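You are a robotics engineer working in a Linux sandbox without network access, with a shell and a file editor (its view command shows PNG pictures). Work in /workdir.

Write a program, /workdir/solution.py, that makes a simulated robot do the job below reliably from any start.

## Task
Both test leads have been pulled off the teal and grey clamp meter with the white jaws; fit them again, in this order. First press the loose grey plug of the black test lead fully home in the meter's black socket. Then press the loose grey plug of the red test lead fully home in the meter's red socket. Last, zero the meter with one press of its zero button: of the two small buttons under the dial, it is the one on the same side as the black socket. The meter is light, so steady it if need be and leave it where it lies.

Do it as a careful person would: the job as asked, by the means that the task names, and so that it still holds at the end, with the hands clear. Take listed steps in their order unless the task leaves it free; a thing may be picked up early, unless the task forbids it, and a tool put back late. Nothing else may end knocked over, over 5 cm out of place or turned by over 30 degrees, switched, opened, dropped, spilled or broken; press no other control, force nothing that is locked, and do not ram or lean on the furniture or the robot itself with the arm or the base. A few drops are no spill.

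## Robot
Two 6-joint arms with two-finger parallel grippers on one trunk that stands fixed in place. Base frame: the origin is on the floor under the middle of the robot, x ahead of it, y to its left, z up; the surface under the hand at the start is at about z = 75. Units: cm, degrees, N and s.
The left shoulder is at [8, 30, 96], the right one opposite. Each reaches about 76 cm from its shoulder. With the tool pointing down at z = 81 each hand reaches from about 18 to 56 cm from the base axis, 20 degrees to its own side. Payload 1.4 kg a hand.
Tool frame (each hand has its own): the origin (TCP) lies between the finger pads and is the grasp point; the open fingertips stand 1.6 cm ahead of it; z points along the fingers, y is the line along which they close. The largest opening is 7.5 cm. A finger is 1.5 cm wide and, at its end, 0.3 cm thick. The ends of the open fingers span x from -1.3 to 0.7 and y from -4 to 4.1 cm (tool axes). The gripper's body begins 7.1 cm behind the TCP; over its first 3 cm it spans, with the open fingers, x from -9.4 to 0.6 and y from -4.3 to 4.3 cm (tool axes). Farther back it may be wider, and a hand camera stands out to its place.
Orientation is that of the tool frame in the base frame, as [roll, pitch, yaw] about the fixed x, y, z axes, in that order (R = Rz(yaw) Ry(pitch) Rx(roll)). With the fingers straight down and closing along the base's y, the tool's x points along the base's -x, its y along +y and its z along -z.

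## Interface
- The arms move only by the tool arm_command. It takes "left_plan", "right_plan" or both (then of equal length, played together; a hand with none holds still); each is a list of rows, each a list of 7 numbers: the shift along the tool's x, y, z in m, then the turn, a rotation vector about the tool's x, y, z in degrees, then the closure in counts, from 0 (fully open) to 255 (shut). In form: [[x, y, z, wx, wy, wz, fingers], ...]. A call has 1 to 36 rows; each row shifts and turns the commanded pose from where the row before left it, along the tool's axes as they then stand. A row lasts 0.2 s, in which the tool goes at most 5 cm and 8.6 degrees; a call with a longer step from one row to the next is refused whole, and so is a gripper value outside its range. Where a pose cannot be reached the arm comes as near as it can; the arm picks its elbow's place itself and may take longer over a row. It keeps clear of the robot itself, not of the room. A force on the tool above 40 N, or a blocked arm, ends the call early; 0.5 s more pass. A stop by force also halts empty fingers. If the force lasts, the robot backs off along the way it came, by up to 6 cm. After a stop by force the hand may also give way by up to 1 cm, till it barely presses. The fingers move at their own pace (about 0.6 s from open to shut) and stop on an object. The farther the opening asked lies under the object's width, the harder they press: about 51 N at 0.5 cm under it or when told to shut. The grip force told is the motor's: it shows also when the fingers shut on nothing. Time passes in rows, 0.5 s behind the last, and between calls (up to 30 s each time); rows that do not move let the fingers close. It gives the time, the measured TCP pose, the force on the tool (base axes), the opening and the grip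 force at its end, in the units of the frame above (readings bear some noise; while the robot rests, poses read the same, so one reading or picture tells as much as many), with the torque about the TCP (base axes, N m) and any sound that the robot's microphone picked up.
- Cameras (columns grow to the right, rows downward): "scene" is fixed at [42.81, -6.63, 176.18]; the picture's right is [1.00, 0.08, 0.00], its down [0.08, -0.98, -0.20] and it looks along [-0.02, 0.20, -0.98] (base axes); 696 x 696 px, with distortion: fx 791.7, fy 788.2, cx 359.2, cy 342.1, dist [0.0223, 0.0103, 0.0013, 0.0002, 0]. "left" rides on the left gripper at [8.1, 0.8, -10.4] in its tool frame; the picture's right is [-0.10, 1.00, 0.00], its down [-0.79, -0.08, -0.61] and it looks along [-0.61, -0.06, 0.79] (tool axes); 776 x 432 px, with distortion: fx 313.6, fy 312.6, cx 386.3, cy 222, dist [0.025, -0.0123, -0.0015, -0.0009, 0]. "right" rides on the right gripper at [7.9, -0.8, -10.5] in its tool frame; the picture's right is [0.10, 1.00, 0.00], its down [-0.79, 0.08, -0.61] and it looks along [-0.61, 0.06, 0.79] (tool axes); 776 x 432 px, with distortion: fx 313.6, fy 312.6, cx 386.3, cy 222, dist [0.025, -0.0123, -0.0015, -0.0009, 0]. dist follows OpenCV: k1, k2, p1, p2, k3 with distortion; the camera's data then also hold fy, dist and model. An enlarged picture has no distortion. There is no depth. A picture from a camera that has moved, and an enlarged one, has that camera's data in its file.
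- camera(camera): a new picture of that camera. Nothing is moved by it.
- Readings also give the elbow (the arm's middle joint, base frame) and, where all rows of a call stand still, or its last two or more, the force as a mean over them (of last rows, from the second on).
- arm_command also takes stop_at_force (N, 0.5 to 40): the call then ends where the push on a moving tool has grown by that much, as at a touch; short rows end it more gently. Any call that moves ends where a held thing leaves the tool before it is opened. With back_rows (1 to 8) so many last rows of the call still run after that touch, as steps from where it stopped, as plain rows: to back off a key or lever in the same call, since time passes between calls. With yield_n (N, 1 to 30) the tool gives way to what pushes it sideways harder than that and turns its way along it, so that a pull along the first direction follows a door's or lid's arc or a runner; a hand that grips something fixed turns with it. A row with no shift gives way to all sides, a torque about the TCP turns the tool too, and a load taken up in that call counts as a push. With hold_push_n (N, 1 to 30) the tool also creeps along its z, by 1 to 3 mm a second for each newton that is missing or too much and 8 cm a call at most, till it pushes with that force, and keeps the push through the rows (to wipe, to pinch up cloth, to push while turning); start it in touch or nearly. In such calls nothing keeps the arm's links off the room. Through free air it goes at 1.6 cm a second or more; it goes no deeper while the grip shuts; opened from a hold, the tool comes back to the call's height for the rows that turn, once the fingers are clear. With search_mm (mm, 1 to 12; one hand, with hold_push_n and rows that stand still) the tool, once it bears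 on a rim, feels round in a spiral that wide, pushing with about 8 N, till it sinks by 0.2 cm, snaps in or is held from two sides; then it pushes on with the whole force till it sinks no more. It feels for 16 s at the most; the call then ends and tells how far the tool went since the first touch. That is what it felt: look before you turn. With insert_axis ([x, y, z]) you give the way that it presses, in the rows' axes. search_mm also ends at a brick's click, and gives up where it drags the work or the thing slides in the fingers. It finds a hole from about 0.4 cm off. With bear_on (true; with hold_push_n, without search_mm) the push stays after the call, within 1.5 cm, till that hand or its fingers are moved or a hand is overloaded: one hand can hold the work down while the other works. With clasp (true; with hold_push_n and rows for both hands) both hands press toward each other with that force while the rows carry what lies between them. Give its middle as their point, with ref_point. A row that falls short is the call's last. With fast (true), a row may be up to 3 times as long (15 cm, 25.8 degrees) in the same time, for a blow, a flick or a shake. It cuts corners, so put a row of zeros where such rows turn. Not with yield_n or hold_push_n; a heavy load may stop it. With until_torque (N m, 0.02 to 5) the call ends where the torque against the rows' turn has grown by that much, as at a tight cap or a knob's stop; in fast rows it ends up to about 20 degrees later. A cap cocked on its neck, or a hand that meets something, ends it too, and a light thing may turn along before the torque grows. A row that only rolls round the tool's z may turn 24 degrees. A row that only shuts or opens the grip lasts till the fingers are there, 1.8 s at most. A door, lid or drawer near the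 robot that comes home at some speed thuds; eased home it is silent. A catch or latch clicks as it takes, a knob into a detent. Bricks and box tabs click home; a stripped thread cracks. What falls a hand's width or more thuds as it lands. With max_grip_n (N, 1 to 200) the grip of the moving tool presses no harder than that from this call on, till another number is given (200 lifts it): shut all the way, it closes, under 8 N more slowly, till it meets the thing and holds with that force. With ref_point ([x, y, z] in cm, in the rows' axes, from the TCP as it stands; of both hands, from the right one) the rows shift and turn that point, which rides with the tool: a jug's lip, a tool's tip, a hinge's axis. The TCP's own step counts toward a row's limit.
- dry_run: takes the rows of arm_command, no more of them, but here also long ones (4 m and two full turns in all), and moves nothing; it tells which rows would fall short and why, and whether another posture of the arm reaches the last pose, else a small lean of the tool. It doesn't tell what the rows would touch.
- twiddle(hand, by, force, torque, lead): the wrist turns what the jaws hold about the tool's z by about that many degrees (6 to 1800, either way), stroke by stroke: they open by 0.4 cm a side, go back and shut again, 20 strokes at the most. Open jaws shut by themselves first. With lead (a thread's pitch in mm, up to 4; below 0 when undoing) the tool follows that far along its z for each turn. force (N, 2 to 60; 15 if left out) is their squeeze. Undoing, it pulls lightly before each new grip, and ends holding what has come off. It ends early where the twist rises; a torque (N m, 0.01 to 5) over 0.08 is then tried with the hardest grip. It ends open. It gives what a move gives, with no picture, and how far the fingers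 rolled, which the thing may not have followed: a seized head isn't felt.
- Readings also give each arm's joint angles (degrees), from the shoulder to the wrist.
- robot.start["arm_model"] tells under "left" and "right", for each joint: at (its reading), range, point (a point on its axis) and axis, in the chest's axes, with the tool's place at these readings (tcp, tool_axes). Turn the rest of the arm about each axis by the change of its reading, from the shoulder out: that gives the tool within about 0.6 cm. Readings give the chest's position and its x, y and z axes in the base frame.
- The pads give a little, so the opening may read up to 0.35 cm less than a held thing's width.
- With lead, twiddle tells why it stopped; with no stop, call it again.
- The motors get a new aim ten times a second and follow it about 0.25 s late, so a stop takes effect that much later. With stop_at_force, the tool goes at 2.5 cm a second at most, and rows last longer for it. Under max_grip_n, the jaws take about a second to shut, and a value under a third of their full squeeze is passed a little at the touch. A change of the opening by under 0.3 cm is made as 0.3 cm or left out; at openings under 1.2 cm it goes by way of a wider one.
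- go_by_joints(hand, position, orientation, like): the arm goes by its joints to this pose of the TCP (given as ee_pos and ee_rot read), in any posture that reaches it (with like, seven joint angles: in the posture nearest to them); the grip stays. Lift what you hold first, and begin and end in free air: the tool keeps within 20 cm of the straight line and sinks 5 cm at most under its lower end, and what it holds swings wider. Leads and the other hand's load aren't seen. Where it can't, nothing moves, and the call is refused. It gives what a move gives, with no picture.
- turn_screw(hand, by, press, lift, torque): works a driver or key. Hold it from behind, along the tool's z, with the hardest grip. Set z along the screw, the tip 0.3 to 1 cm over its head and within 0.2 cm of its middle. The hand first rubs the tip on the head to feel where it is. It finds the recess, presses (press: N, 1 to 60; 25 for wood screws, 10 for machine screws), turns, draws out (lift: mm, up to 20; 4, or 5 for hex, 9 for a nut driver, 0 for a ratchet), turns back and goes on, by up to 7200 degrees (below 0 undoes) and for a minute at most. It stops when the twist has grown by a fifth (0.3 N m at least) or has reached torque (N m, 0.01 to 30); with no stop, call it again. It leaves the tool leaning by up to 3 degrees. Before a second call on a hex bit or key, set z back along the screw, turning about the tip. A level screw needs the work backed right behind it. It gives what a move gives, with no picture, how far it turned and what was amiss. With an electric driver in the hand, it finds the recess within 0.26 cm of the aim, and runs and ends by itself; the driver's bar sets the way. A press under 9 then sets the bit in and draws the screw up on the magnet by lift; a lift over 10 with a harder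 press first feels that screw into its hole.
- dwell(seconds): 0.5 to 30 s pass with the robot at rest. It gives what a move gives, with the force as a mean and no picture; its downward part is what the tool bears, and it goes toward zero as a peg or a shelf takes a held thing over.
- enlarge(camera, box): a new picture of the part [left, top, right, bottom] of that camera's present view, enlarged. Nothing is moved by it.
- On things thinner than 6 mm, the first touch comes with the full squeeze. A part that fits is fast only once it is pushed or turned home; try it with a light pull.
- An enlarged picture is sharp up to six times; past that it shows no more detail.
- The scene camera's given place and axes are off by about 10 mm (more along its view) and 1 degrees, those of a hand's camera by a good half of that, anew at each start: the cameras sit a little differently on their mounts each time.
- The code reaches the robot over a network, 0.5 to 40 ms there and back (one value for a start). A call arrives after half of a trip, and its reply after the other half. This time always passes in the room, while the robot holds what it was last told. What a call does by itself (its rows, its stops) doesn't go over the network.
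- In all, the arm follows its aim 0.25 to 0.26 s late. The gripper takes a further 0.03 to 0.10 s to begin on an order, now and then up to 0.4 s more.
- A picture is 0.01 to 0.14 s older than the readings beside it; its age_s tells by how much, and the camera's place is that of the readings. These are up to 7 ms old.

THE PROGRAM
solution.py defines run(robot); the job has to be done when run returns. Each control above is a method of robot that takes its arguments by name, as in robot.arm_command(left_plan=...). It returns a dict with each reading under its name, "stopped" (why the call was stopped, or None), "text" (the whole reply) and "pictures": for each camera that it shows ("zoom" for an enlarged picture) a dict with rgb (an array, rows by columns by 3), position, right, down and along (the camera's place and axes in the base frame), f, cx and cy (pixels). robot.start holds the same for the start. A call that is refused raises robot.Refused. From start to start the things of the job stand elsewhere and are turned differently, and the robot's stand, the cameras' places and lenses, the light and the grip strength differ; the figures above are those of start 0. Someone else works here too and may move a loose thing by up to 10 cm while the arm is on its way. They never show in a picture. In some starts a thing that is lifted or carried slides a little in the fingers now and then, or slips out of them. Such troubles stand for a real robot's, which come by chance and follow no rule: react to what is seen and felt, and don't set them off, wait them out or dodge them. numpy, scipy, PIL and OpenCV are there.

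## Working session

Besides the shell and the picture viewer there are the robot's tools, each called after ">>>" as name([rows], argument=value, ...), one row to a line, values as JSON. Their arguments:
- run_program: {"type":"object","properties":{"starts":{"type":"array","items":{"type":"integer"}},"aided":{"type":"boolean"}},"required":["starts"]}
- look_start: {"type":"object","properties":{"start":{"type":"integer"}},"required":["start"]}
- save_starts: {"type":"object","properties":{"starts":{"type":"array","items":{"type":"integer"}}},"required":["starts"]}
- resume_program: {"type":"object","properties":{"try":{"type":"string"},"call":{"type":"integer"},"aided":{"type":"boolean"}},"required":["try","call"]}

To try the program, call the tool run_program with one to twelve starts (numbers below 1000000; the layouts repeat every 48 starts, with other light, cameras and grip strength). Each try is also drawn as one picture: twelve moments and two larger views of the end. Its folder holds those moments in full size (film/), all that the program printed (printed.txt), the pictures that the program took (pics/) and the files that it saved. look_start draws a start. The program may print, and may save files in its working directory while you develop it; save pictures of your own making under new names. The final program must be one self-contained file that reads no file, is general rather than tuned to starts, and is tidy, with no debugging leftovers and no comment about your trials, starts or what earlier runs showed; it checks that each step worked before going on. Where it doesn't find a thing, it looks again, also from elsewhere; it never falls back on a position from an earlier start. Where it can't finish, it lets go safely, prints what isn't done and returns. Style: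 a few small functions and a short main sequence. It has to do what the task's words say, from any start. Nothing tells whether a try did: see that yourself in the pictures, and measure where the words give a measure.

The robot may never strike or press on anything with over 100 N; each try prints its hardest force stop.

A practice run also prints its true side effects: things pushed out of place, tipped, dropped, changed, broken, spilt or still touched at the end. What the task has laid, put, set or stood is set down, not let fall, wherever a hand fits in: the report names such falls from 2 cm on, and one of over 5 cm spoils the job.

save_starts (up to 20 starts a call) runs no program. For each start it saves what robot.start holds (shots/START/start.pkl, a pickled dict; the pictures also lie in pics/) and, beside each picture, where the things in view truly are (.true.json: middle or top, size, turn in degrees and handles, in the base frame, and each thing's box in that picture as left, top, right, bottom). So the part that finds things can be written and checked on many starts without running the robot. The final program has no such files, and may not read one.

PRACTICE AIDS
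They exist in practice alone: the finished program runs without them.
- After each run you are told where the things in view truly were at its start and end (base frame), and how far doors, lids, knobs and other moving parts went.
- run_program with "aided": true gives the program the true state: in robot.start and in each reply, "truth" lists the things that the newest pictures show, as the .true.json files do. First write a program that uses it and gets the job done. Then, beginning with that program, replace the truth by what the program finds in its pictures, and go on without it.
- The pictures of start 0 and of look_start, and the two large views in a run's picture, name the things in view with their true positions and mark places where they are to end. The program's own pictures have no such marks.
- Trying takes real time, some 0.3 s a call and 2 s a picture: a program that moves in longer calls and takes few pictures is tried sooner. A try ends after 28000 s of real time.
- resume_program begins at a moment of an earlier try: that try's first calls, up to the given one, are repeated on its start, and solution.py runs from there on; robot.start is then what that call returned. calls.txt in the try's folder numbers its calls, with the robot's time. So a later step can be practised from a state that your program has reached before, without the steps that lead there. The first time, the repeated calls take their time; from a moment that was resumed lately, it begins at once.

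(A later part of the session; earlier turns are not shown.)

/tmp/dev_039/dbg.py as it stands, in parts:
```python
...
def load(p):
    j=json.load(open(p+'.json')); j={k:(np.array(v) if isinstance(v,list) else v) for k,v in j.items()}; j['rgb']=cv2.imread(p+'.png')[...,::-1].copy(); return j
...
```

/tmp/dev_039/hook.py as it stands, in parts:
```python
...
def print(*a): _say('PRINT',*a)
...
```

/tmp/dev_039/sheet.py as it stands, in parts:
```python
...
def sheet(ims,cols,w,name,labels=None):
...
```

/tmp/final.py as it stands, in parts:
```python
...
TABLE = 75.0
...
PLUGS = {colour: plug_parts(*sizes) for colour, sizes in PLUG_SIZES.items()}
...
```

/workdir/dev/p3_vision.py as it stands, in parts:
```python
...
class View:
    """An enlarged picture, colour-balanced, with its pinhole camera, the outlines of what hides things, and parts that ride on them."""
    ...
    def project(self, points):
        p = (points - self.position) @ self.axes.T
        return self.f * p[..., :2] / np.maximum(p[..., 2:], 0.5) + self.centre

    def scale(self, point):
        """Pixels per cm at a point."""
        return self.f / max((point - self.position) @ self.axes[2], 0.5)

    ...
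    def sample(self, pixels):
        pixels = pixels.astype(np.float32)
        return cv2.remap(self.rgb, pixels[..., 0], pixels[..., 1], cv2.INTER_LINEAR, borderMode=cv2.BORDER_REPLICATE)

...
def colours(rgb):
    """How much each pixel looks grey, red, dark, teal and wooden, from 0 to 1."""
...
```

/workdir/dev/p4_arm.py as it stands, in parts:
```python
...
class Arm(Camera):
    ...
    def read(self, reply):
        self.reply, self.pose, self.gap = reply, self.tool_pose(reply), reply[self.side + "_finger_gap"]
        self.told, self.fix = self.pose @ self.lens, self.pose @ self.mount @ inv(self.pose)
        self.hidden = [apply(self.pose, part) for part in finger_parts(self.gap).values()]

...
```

View /workdir/runs/040_start292/film.png

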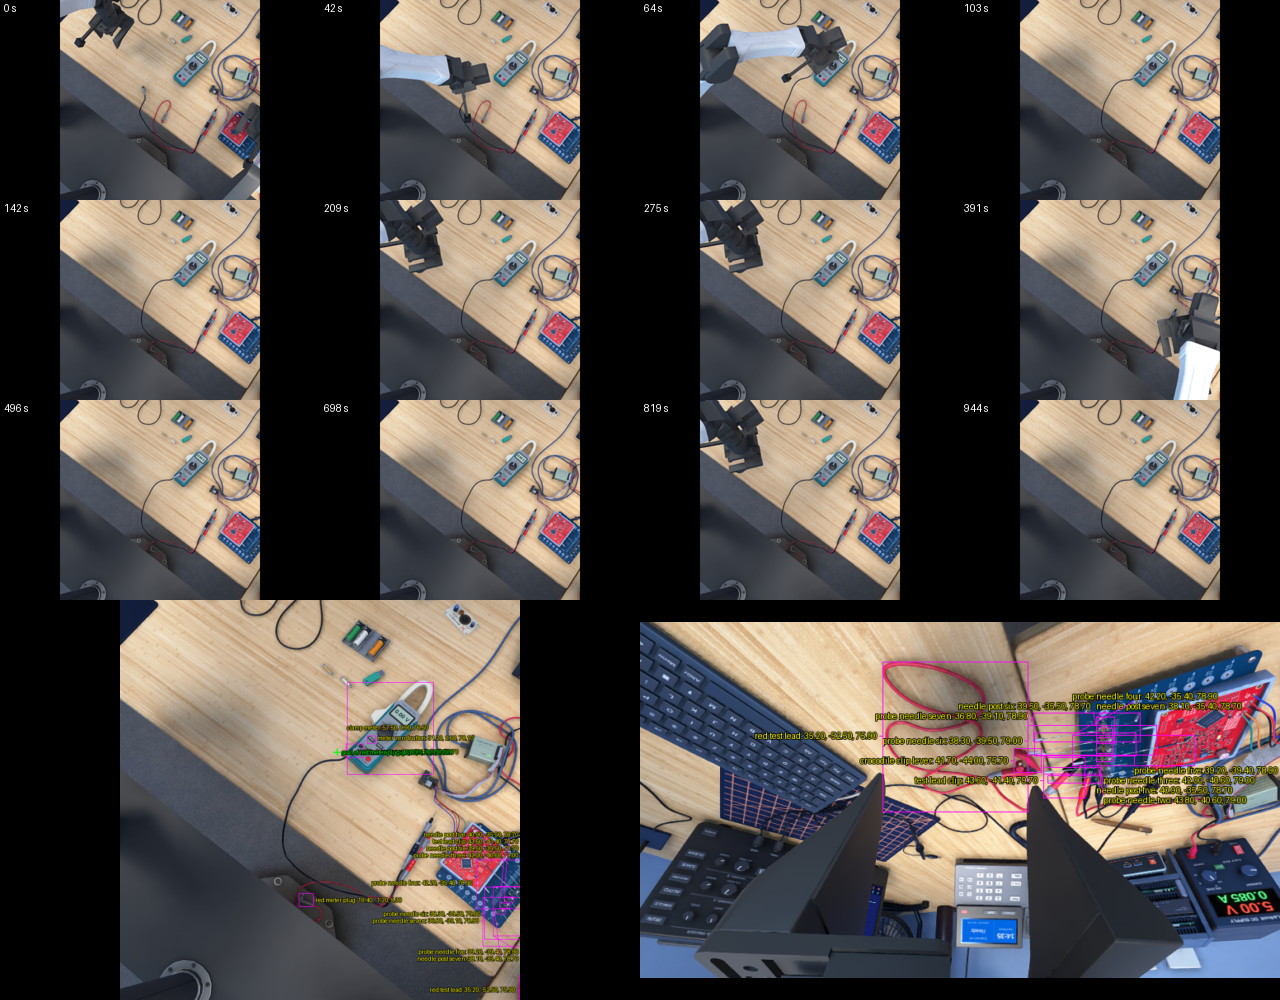

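```bash
cd /workdir; ls runs/040_start292/film runs/040_start292/pics | head -40; awk '$1>=22 && $1<=44' runs/040_start292/log.txt | grep -E 'move |HEARD|PLUG|TAKEN' | cut -c1-150; python3 - <<'E'
import cv2,glob,numpy as np
fs=sorted(glob.glob('/workdir/runs/040_start292/film/*'))
ims=[cv2.imread(f) for f in fs[:4]]
print([i.shape for i in ims])
h=ims[0].shape[0]
ims=[cv2.resize(i[int(.25*h):int(.9*h),int(.2*h):int(.85*h)],(700,700),interpolation=cv2.INTER_CUBIC) for i in ims]
cv2.imwrite('/workdir/viz/a.png',np.vstack([np.hstack(ims[:2]),np.hstack(ims[2:])]))
E
```

```text
runs/040_start292/film:
00_0s.png
01_42s.png
02_64s.png
03_103s.png
04_142s.png
05_209s.png
06_275s.png
07_391s.png
08_496s.png
09_698s.png
10_819s.png
11_944s.png

runs/040_start292/pics:
000_left.json
000_left.png
000_right.json
000_right.png
000_scene.json
000_scene.png
002_zoom.json
002_zoom.png
006_zoom.json
006_zoom.png
009_zoom.json
009_zoom.png
010_zoom.json
010_zoom.png
011_zoom.json
011_zoom.png
012_zoom.json
012_zoom.png
013_zoom.json
013_zoom.png
014_zoom.json
014_zoom.png
015_zoom.json
015_zoom.png
017_zoom.json
 22  10.2 PLUG black [36.29 10.42 75.03] z[-0.08 -0.02  1.  ] h-133 anchor [-30.11 -25.24] free inf ease -13 lacks -inf spots 129
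 23  35.0   move l 13 [34.76  9.12 83.75] h47 t23 r-3 lag [-0.05 -0.03 -0.25] F [ 1.6 -0.1  0.3] gap 2.55 lee21
 26  46.3   move l 10 [35.19 11.84 79.9 ] h46 t20 r1 lag [-0.2   0.16 -0.4 ] F [-1.1 -0.8  2. ] gap 2.55 lee21
 28  47.5   move l 2 [34.97 11.93 79.7 ] h46 t20 r1 lag [-0.18  0.06 -0.34] F [-0.3 -0.2  1.7] gap 2.55 lee21
 30  50.1   move l 9 [35.08 11.87 77.5 ] h46 t20 r1 lag [-0.26  0.17 -0.41] F [0.1 0.3 1.9] gap 2.55 lee21
 31  51.4   move l 3 [35.09 11.86 77.49] h46 t20 r1 lag [-0.27  0.18 -0.4 ] F [-1.3 -0.6  0.7] gap 0.99 lee21
 31  51.4 TAKEN 0.99
 32  52.6   move l 3 [33.77 11.59 79.66] h46 t19 r3 lag [ 0.22 -0.41  0.63] F [ 2.5  0.1 -2.3] gap 0.99 lee19
 34  54.5   move l 6 [40.56 10.02 84.72] h46 t20 r2 lag [ 0.26 -0.04  0.05] F [-4.6  2.8 -0.3] gap 0.99 lee30
 36  57.8   move l 13 [46.25  4.14 85.4 ] h-19 t15 r-1 lag [ 0.23 -0.1  -0.1 ] F [-0.3  0.6  0.3] gap 0.99 lee20
 39  66.0   move l 9 [47.73  3.21 82.98] h-20 t14 r1 lag [-0.01  0.12 -0.6 ] F [-1.1 -0.6  1.4] gap 0.99 lee14
 42  67.8 HEARD thud
 42  67.8   move l 5 [47.45  3.45 81.35] h-21 t14 r1 lag [ 0.02  0.22 -0.46] F [ 0.1 -1.3  1.1] gap 0.99 lee16
[(400, 640, 3), (400, 640, 3), (400, 640, 3), (400, 640, 3)]
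```

View /workdir/viz/a.png

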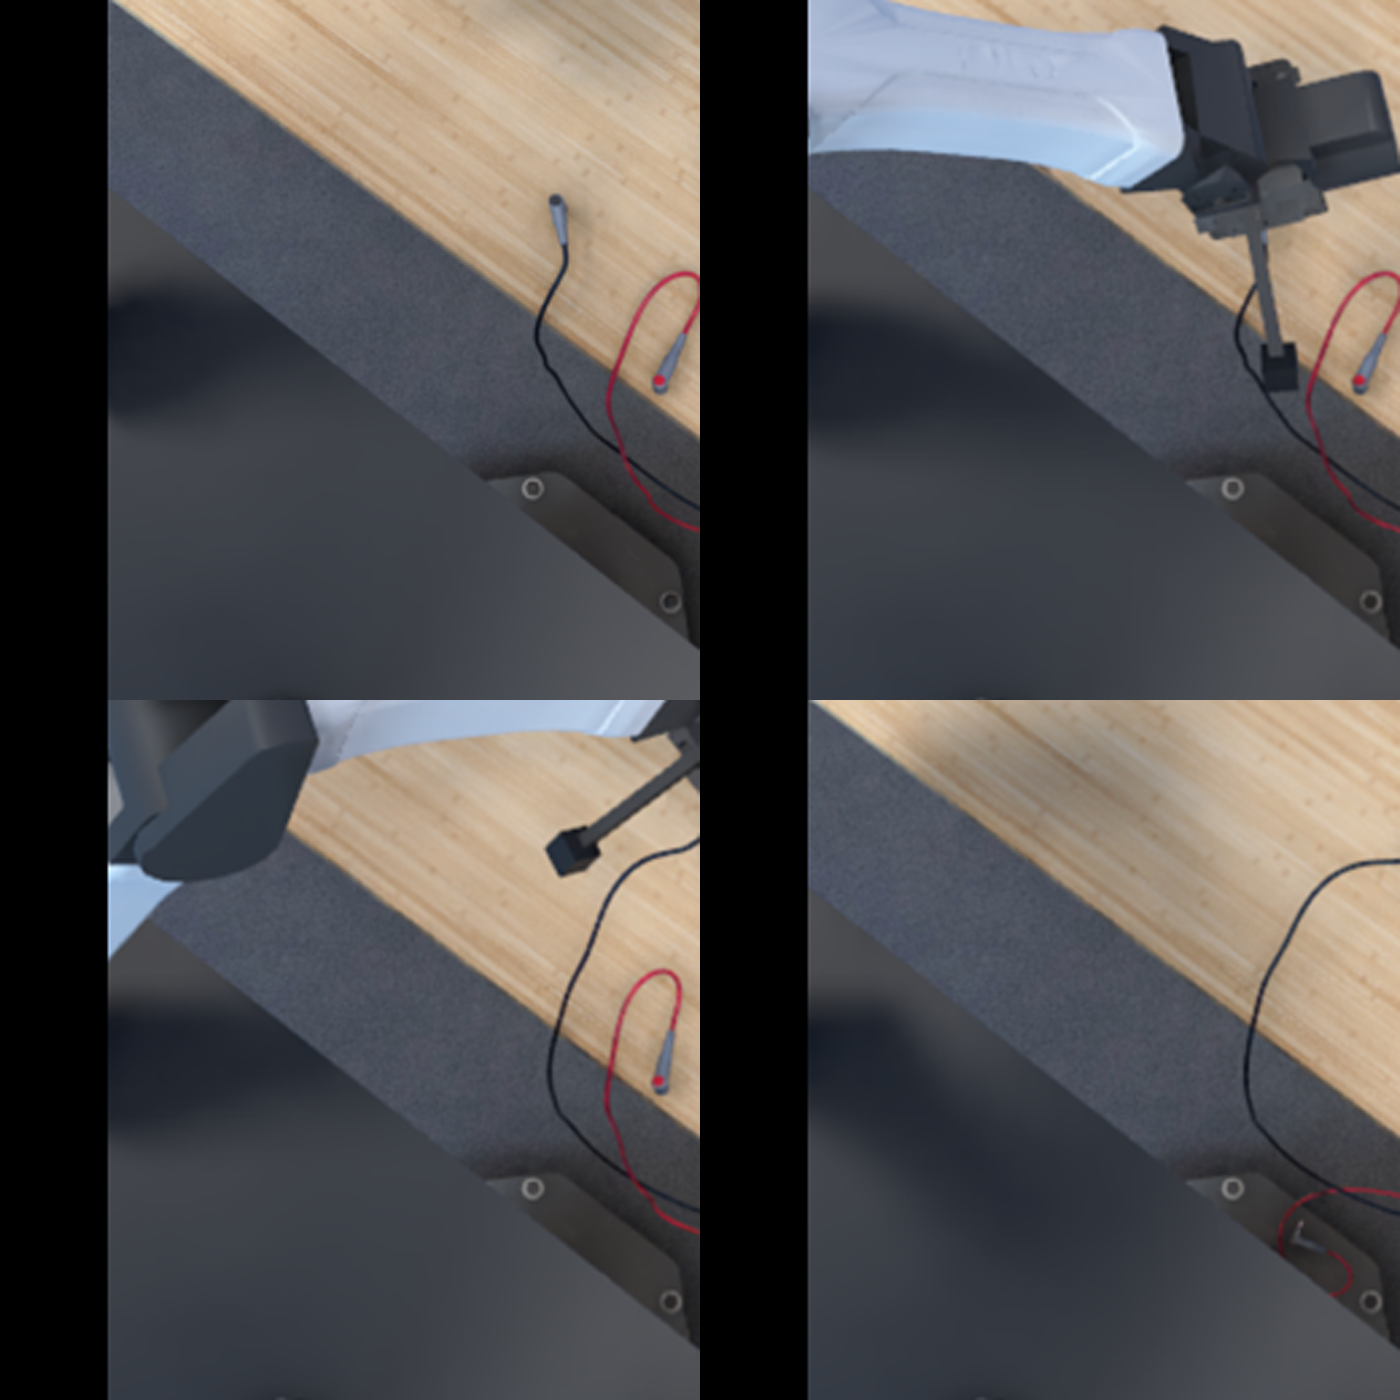

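```bash
cd /workdir; ls shots | tr '\n' ' '; echo; ls runs | sed 's/.*start//' | awk '{print $1%48}' | sort -n | uniq -c | awk '{printf "%s:%s ",$2,$1}'; echo; ls -d runs/*_start{4,52,100,148,196,244} 2>/dev/null; cat dev/dbg.py | head -60; sed -n 1,40p dev/t20.py
```

```text
0 1 10 11 12 13 14 15 16 17 18 19 2 20 21 22 23 24 25 26 27 28 29 3 30 31 32 33 34 35 36 37 38 39 4 40 41 42 43 44 45 46 47 5 6 7 8 9 
0:13 1:3 2:9 3:9 4:9 5:5 6:2 7:3 8:3 9:12 10:5 11:3 12:4 13:5 14:2 15:5 16:1 17:5 18:2 19:2 20:3 21:2 22:3 23:3 24:1 25:3 26:3 27:4 28:4 29:3 30:3 31:1 32:2 33:1 34:4 35:1 36:4 37:1 38:1 39:3 40:2 41:7 42:3 43:1 44:5 45:6 46:1 47:2 
runs/006_start4
runs/008_start4
runs/009_start4
runs/010_start4
runs/012_start4
runs/013_start4
runs/018_start4
runs/036_start4
import pickle,json,time,sys,glob
for n in ('p1_geom','p2_shapes','p3_vision','p4_arm','p5_plan','sheet'): exec(open(f'/workdir/dev/{n}.py').read())
np.set_printoptions(precision=2, suppress=True, linewidth=170)
def load(p):
    j=json.load(open(p+'.json')); j={k:(np.array(v) if isinstance(v,list) else v) for k,v in j.items()}; j['rgb']=cv2.imread(p+'.png')[...,::-1].copy(); return j
def undist(p):
    K=np.array([[p['f'],0,p['cx']],[0,p['fy'],p['cy']],[0,0,1]]); K2=K.copy(); K2[1,1]=p['f']
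    q=dict(p); q['rgb']=cv2.undistort(p['rgb'],K,np.array(p['dist']),None,K2); return q
def pose_of(r,hand): return frame(r[hand+'_ee_pos'],Rotation.from_euler('xyz',r[hand+'_ee_rot'],degrees=True).as_matrix())
def draw(view,pose,model,im=None,reach=3):
    if im is None: im=np.ascontiguousarray(np.clip(view.rgb[...,::-1]*165,0,255).astype(np.uint8))
    f=match(view,pose,model,reach)
    if f is None: return im
    P,N,E,W=f; uv=view.project(apply(pose,P)); m=abs(((uv-E)*N).sum(1))
    for p,w,e in zip(uv,W,m): cv2.circle(im,(int(p[0]*16),int(p[1]*16)),18,(0,255,0) if w>.5 and e<1.3 else (0,0,255),-1,cv2.LINE_AA,4)
    return im

def bundle(items,params,free,make,model_of,install,reaches=(5,4,3,2.5,2.5),dof=6,prior=None,sig=None):
    """items: [view,pose,key]; make(params,key)->parts; install(params) sets globals"""
    from scipy.sparse import lil_matrix
    p0=dict(params)
    for reach in reaches:
        install(params); D=[]
        for v,pose,key in items:
            TRACE.clear(); f=match(v,pose,model_of(key),reach); D.append((f,list(TRACE)))
        def res(x,raw=False):
            p=dict(params); p.update(zip(free,x[:len(free)])); out=[]; cache={}
            for i,((v,pose,key),(f,tr)) in enumerate(zip(items,D)):
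                if key not in cache: cache[key]=make(p,key)
                parts=cache[key]; s=np.zeros(6); s[:dof]=x[len(free)+dof*i:len(free)+dof*i+dof]
                P=np.vstack([parts[n][a]*(1-w)+parts[n][b]*w for n,a,b,w in tr])
                m=((v.project(apply(pose@frame(s[:3],turn(s[3:]*10)),P))-f[2])*f[1]).sum(1)
                out.append(m[f[3]>.5] if raw else np.sqrt(f[3]*np.log1p((m/max(reach/4,.5))**2))*np.sign(m))
            if not raw: out.append([(p[k]-p0[k])/(sig or {}).get(k,0.3) for k in free])
            return np.concatenate(out)
        x0=np.r_[[params[k] for k in free],np.zeros(dof*len(items))]
        r=least_squares(res,x0,method='lm',max_nfev=15*len(x0))
        x=r.x; e=res(x,True); params.update(zip(free,map(float,x[:len(free)])))
        for i,it in enumerate(items):
            s=np.zeros(6); s[:dof]=x[len(free)+dof*i:len(free)+dof*i+dof]; it[1]=it[1]@frame(s[:3],turn(s[3:]*10))
    install(params)
    sd=np.sqrt(np.diag(np.linalg.pinv(r.jac.T@r.jac)))[:len(free)]
    print('median miss',np.median(abs(e)),{k:(round(params[k],3),round(float(s),3)) for k,s in zip(free,sd)})
    return params
# offline planner over all layouts
exec(open('/workdir/dev/dbg.py').read())
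S={**pickle.load(open('dev/scene0.pkl','rb')),**pickle.load(open('dev/scene1.pkl','rb'))}
class B:
    def __init__(s,m): s.meter=m; s.seated={}; s.failed=[]; s.meters={k:m for k in SHOULDER}; s.arms={k:type('A',(),{'drift':0*Z}) for k in SHOULDER}
    def solids(s,m): return meter_solids(m)+[x for c,seat in s.seated.items() for x in plug_solids(c,m@seat)]
    def doubt(s,k,T): return 0
    def failures(s,k): return 0
def tl(T): return np.degrees(np.arcsin(-T[2,0]))
for s in map(int,sys.argv[1:]):
    q,cast,o=S[s]; v=View(q,cast,np.eye(4)); b=B(o['meter']); b.spots=bare_spots(v); line=f'{s:2d}'; t0=time.time()
    for c in PLUGS:
        P=o[c].copy(); P[2,3]+=TABLE-apply(P,THE_PLUG[c].corners)[:,2].min(); lead=read_lead(v,c,P,b.meter); b.hindrance=hindrance(b,c,lead); b.detour=detour_cost(b,c,lead)
        line+=f' | {c[0]} l{angle(P[:3,2],Z):.0f} e{lead.ease:.0f} D{b.detour:.0f}'; sides=list(SHOULDER); nb=None
        if lead.free<99: line+=f' PIN{lead.free:.0f}/{lacking(c,lead):.0f}'
        sides=[choose_puller(b,c,P,lead)] if lacking(c,lead)>0 else list(SHOULDER)
        G=grasps(b,c,{k:P for k in sides},lead)
        if not G: line+=' NONE'; continue
        g=G[0]; line+=f' {g.cost:.0f} {g.side[0]} {g.sequel[:4]} t{tl(P@g.tool):.0f} r{degrees_between(g.tool,g.shut):.0f}'; side=g.side; held=inv(g.shut); st=heading_of(P@g.shut)[None]+lead.ease
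        if lacking(c,lead)>0:
            cost,hold,wait,sh=choose_pull(b,side,c,held,shifted(P,first_lift(P,lead)),lead); line+=f' PULL {cost:.0f} x{hold[0,3]:.0f} turn{degrees_between(wait,P@g.shut):.0f} {sh[:3,3].round()}'
        if g.sequel=='hand over':
            cost,pl,take=choose_meeting(b,g.side,c,held,lead,st[0]); side=OTHER[side]; st=turned_with(st,pl@inv(held),pl,take); held=inv(take); line+=f' M{cost:.0f} f{int(take[0,0]>0)}'
        cost,seat=cheapest(seat_costs(b,side,c,held[None],lead,st),SEATS[c]); b.seated[c]=seat
        line+=f' seat {cost:.0f} y{bearing(seat[:3,0]):.0f} t{tl(b.meter@seat@inv(held)):.0f} f{int(held[0,0]>0)} b{st[0]-heading_of(b.meter@seat@inv(held)):.0f}'
    cost,p,side=min(((*choose_press(b,sd),sd) for sd in SHOULDER),key=lambda t:t[0])
    print(line,f'| z {cost:.0f} {side[0]} t{tl(b.meter@p):.0f} {time.time()-t0:.0f}s',flush=True)
```

```bash
cd /workdir; cat > /tmp/t75.py <<'E'
exec(open('/workdir/dev/dbg.py').read())
S={**pickle.load(open('dev/scene0.pkl','rb')),**pickle.load(open('dev/scene1.pkl','rb'))}
ims=[];labs=[]
for s in sorted(S):
    q,cast,o=S[s]; v=View(q,cast,np.eye(4))
    out=[]
    for c in PLUGS:
        P=o[c]; xs=np.arange(P[0,3]+2,15,-0.25)
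        pts=np.stack([np.column_stack([xs,0*xs+P[1,3]+dy,0*xs+TABLE]) for dy in np.arange(-5,5.1,1)])
        w=colours(v.sample(v.project(pts)))['wood'].mean(0)
        edge=xs[np.where(w>0.4)[0].max()] if (w>0.4).any() else np.nan
        out.append(P[0,3]-edge)
    print(s,np.round(out,1),end=' | ')
    if out[1]<7:
        c=v.project(o['red'][:3,3]).astype(int); r=int(20*v.scale(o['red'][:3,3]))
        im=cv2.getRectSubPix(np.ascontiguousarray(q['rgb'][...,::-1]),(2*r,2*r),(float(c[0]),float(c[1]))); ims.append(cv2.resize(im,(400,400),interpolation=cv2.INTER_CUBIC)); labs.append(f'{s} {out[1]:.1f}')
sheet(ims,5,380,'a',labs)
E
python3 /tmp/t75.py
```

```text
0 [10.2 11. ] | 1 [ 5.5 14.8] | 2 [15.2  8.2] | 3 [11.8 10.2] | 4 [7.2 1.5] | 5 [24.2  6.5] | 6 [6.8 7. ] | 7 [10.8  2.5] | 8 [10.8  3. ] | 9 [16.5  6. ] | 10 [16.8 10.8] | 11 [14.   8.8] | 12 [ 4.2 14.2] | 13 [2.2 2.5] | 14 [19.2  2.8] | 15 [11.  12.5] | 16 [1.2 7.8] | 17 [ 1.2 11. ] | 18 [ 3.  11.5] | 19 [ 3.  13.2] | 20 [13.2 16.8] | 21 [16.2 16.2] | 22 [ 7.2 19.2] | 23 [17.8 21.8] | 24 [ 1.2 12.8] | 25 [20.5 14.5] | 26 [ 7.8 23.8] | 27 [11.8  4.2] | 28 [ 2.8 11. ] | 29 [12.8  7.5] | 30 [8.2 5. ] | 31 [1.8 5.2] | 32 [17.  10.5] | 33 [ 3.5 15. ] | 34 [17.2 17. ] | 35 [ 5.5 14.5] | 36 [14.   4.8] | 37 [ 4.2 12.5] | 38 [9.5 0.2] | 39 [2.2 1.5] | 40 [ 3.5 14.2] | 41 [22.2  7.8] | 42 [7.8 5. ] | 43 [11.   8.2] | 44 [ 7.5 14.5] | 45 [ 1.2 15. ] | 46 [11.8  1.5] | 47 [11.2  5.2] | 
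```

View /workdir/viz/a.png

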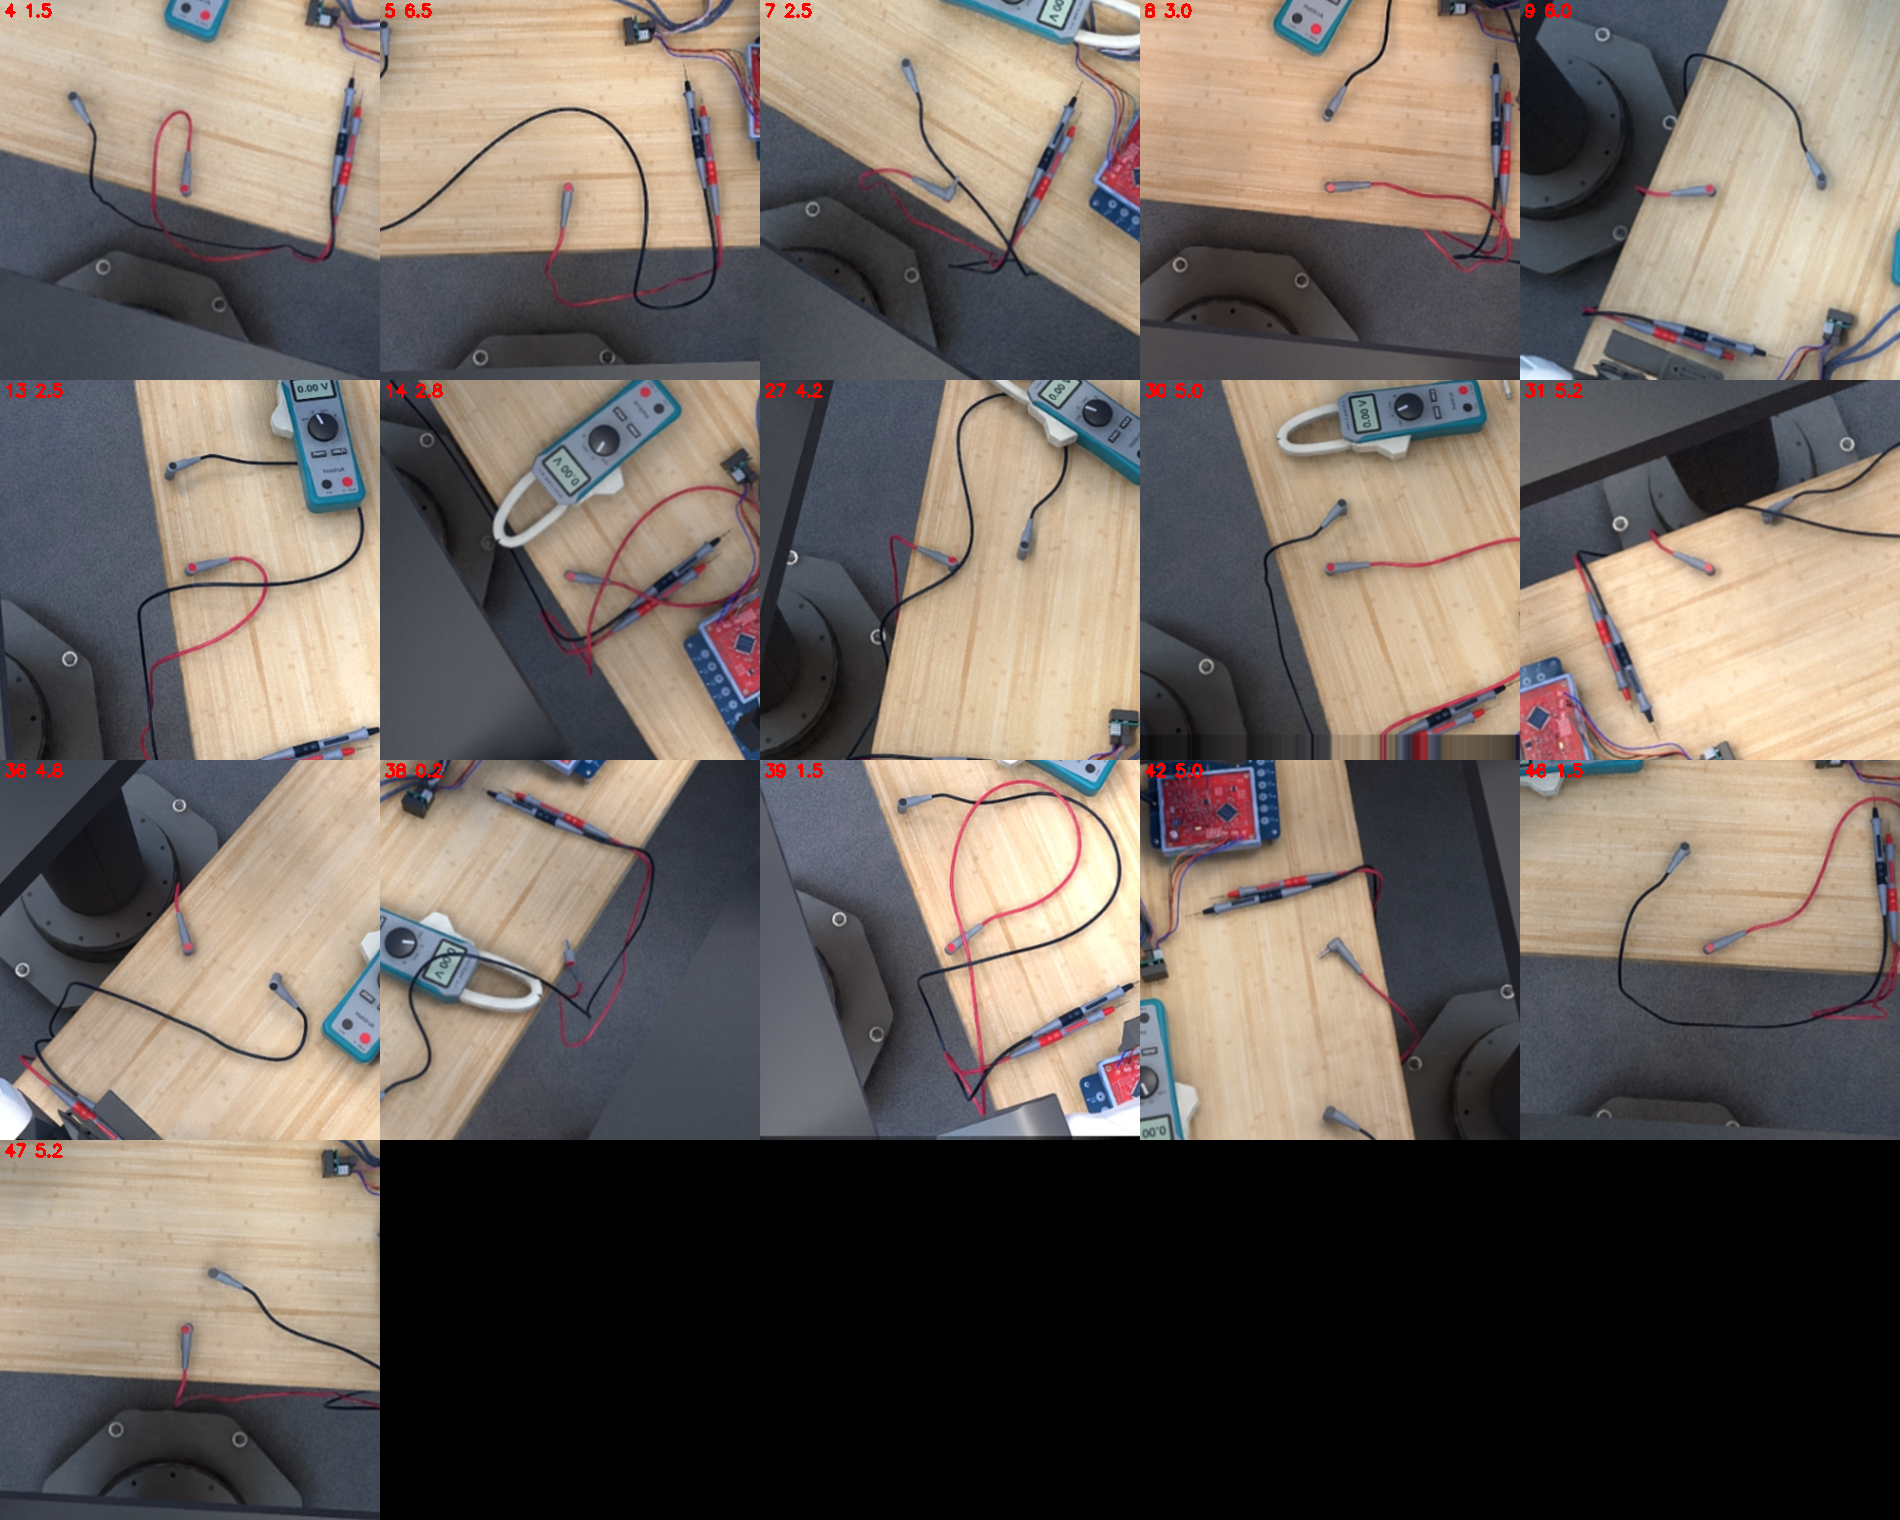

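```bash
cd /workdir; for d in runs/*_start*; do s=${d##*start}; l=$((s%48)); case $l in 4|7|8|13|14|38|39|46) [ -f $d/log.txt ] && echo "$l $d thud=$(grep -c 'HEARD.*thud' $d/log.txt) $(grep -m1 'PLUG red' $d/log.txt | cut -c1-80)";; esac; done | sort -n | sed -E 's/ +/ /g'; echo; grep -l 'HEARD.*thud' runs/*/log.txt; awk '/BEGIN zero/{p=1} p' runs/040_start291/log.txt | cut -c1-160 | tail -42
```

```text
4 runs/010_start4 thud=0 
4 runs/012_start4 thud=0 72 72.4 PLUG red [29.13 -3.94 75.09] z[0.13 0.21 0.97] h16 anchor [-10.21 -2.
4 runs/018_start4 thud=0 71 80.7 PLUG red [29.13 -3.94 75.09] z[0.13 0.21 0.97] h15 anchor [-10.33 -2.
4 runs/036_start4 thud=0 
4 runs/040_start292 thud=1 
7 runs/015_start7 thud=0 69 72.3 PLUG red [ 31.22 -10.52 75.52] z[-0.99 -0.06 0.13] h94 anchor [ -0.6
7 runs/017_start7 thud=0 69 78.2 PLUG red [ 31.22 -10.52 75.52] z[-0.99 -0.06 0.13] h94 anchor [ -0.9
7 runs/040_start295 thud=0 85 112.8 PLUG red [30.43 -8.56 75.53] z[-0.99 -0.07 0.09] h93 anchor [ -1.62 -
8 runs/017_start8 thud=0 68 73.2 PLUG red [32.19 -8.91 75.01] z[-0.02 0.02 1. ] h-80 anchor [ -9.91 
8 runs/040_start296 thud=0 73 101.6 PLUG red [31.91 -9.13 75.22] z[-0.47 0.4 0.79] h-73 anchor [ -9.09 
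13 runs/010_start13 thud=0 
13 runs/011_start13 thud=0 
13 runs/012_start13 thud=0 
13 runs/015_start13 thud=0 134 173.0 PLUG red [34.74 -0.69 75.07] z[0.19 0.03 0.98] h-8 anchor [-38.61 16.
13 runs/017_start13 thud=0 84 117.5 PLUG red [34.79 -0.79 75.06] z[ 0.18 -0. 0.98] h1 anchor [-34.65 2
14 runs/010_start14 thud=0 
14 runs/018_start14 thud=0 71 79.0 PLUG red [ 25.59 -18.09 75.04] z[-0.04 0.1 0.99] h-40 anchor [-1.1
38 runs/030_start38 thud=0 86 80.7 PLUG red [ 27.52 -12.36 75.48] z[-0.62 0.74 0.26] h170 anchor [26.0
39 runs/030_start39 thud=0 73 94.3 PLUG red [ 29.29 -12.31 75.07] z[0.1 0.19 0.98] h14 anchor [-1.86 4
39 runs/031_start87 thud=0 72 95.6 PLUG red [30.38 -9.41 75.05] z[0.12 0.06 0.99] h15 anchor [-1.91 5.28
39 runs/039_start279 thud=0 67 122.7 PLUG red [ 28.8 -10.68 75.05] z[0.13 0.06 0.99] h14 anchor [-2.4 5
46 runs/030_start46 thud=0 71 70.9 PLUG red [34.04 -6.49 75.03] z[-0.02 -0.09 1. ] h-61 anchor [-26.2 

runs/030_start42/log.txt
runs/040_start292/log.txt
122 231.6 BEGIN zero_meter
123 237.8   move l 18 [52.8  -2.06 86.16] h-36 t37 r-2 lag [-0.07 -0.25 -0.45] F [-6.7  4.4 -0.9] gap 0.0 lee23
124 237.8  fit left meter [51.89 -5.7  77.99] z[ 0.04 -0.03  1.  ] h1 0.82 289 moved [ 0.51 -0.57 -0.11] 3
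124 237.8  settle [ 2.67 -2.49 -3.08] 3.0
125 243.3   move l 10 [55.57 -4.99 83.53] h-34 t36 r0 lag [-0.15  0.11 -0.88] F [-1.9  0.1  2. ] gap 0.0 lee8
126 243.3  fit left meter [51.94 -5.64 78.33] z[ 0.05 -0.03  1.  ] h1 0.80 281 moved [0.05 0.05 0.34] 0
126 243.3  nudge [-0.15  0.51 -2.46]
127 245.5   move l 7 [55.25 -4.53 81.02] h-35 t36 r0 lag [-0.05  0.2  -0.85] F [ 3.4 -3.   0.4] gap 0.0 lee11
128 245.5  fit left meter [52.03 -5.68 78.31] z[ 0.04 -0.03  1.  ] h1 0.84 255 moved [ 0.09 -0.04 -0.03] 0
128 245.5  nudge [ 0.25  0.03 -0.01]
129 246.8   move l 2 [55.26 -4.39 80.76] h-35 t35 r0 lag [ 0.18  0.1  -0.61] F [-7.3  3.3  1.6] gap 0.0 lee11
130 246.8  fit left meter [52.07 -5.73 78.23] z[ 0.04 -0.03  1.  ] h2 0.75 230 moved [ 0.04 -0.05 -0.07] 0
130 246.8  nudge [ 0.27 -0.14 -0.02]
131 248.0   move l 2 [55.53 -4.54 80.76] h-35 t36 r0 lag [ 0.17  0.12 -0.63] F [-3.1  1.4  0.9] gap 0.0 lee11
132 248.0  fit left meter [52.09 -5.73 78.25] z[ 0.04 -0.03  1.  ] h2 0.76 233 moved [ 0.02 -0.    0.02] 0
132 248.0 TAP
133 249.0   move l 1 [55.54 -4.55 80.73] h-35 t36 r0 lag [ 0.14  0.14 -0.7 ] F [-3.   2.7  1.3] gap 0.0 lee11
134 249.7   move l 1 [55.63 -4.66 80.77] h-35 t37 r0 lag [ 0.03  0.27 -0.84] F [-0.6 -0.5  2.3] gap 0.0 lee11
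135 250.4   move l 1 [55.64 -4.59 80.69] h-35 t37 r0 lag [-0.01  0.22 -0.87] F [ 0.5 -1.1  0.4] gap 0.0 lee11
136 251.1   move l 1 [55.63 -4.59 80.58] h-35 t37 r0 lag [-0.02  0.23 -0.86] F [ 0.5 -1.5  1. ] gap 0.0 lee11
137 251.8   move l 1 [55.61 -4.6  80.46] h-35 t37 r0 lag [-0.02  0.26 -0.84] F [-1.4  0.6  2.7] gap 0.0 lee11
138 252.6   move l 1 [55.55 -4.58 80.28] h-35 t36 r0 lag [ 0.01  0.25 -0.76] F [-1.9  1.2  0.6] gap 0.0 lee11
139 253.3   move l 1 [55.56 -4.56 80.26] h-35 t36 r0 lag [-0.02  0.25 -0.84] F [-2.6  2.   1.4] gap 0.0 lee11
140 254.0   move l 1 [55.55 -4.53 80.15] h-35 t36 r0 lag [-0.03  0.24 -0.83] F [-2.9  2.6  2.2] gap 0.0 lee11
141 254.7   move l 1 [55.55 -4.52 80.1 ] h-35 t36 r0 lag [-0.06  0.24 -0.89] F [-1.8  0.9  1.6] gap 0.0 lee11
142 255.4   move l 1 [55.55 -4.53 80.  ] h-35 t36 r0 lag [-0.08  0.27 -0.89] F [-1.2  0.5  2. ] gap 0.0 lee11
143 256.1 HEARD click, click
143 256.1   move l 1 [55.6  -4.51 79.87] h-35 t36 r0 lag [-0.16  0.27 -0.86] F [-6.6  3.7  2.1] gap 0.0 lee11
144 256.8   move l 1 [56.82 -5.26 86.22] h-35 t42 r0 lag [ 0.03 -0.13  0.89] F [-3.4  1.9 -1.5] gap 0.0 lee11
144 256.8 DONE zero_meter
145 258.4   move l 5 [56.98 -5.56 90.84] h-35 t42 r0 lag [0.09 0.01 1.26] F [ 1.6 -0.2 -2.7] gap 0.0 lee5
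146 259.3   move l 2 [56.09 -4.88 92.77] h-35 t42 r0 lag [0.09 0.25 0.7 ] F [-2.9  2.2 -2.7] gap 0.0 lee7
147 260.8   move l 3 [56.   -4.69 92.66] h-35 t42 r0 lag [0.18 0.06 0.81] F [ 5.4 -3.5  0.7] gap 7.51 lee7
148 265.1   move l 19 [25.32 45.17 93.99] h35 t15 r0 lag [-0.32 -0.17  0.01] F [3.1 0.6 0.8] gap 7.51 lee15
149 265.1  fit scene meter [53.33 -6.24 80.17] z[0.03 0.02 1.  ] h-0 0.79 356 moved [-0.49 -0.19  2.07] 0
149 265.1 SURVEY [53.83 -6.05 78.1 ] z[0.03 0.02 1.  ] h-0 ['black', 'red'] True
149 265.1 END
```

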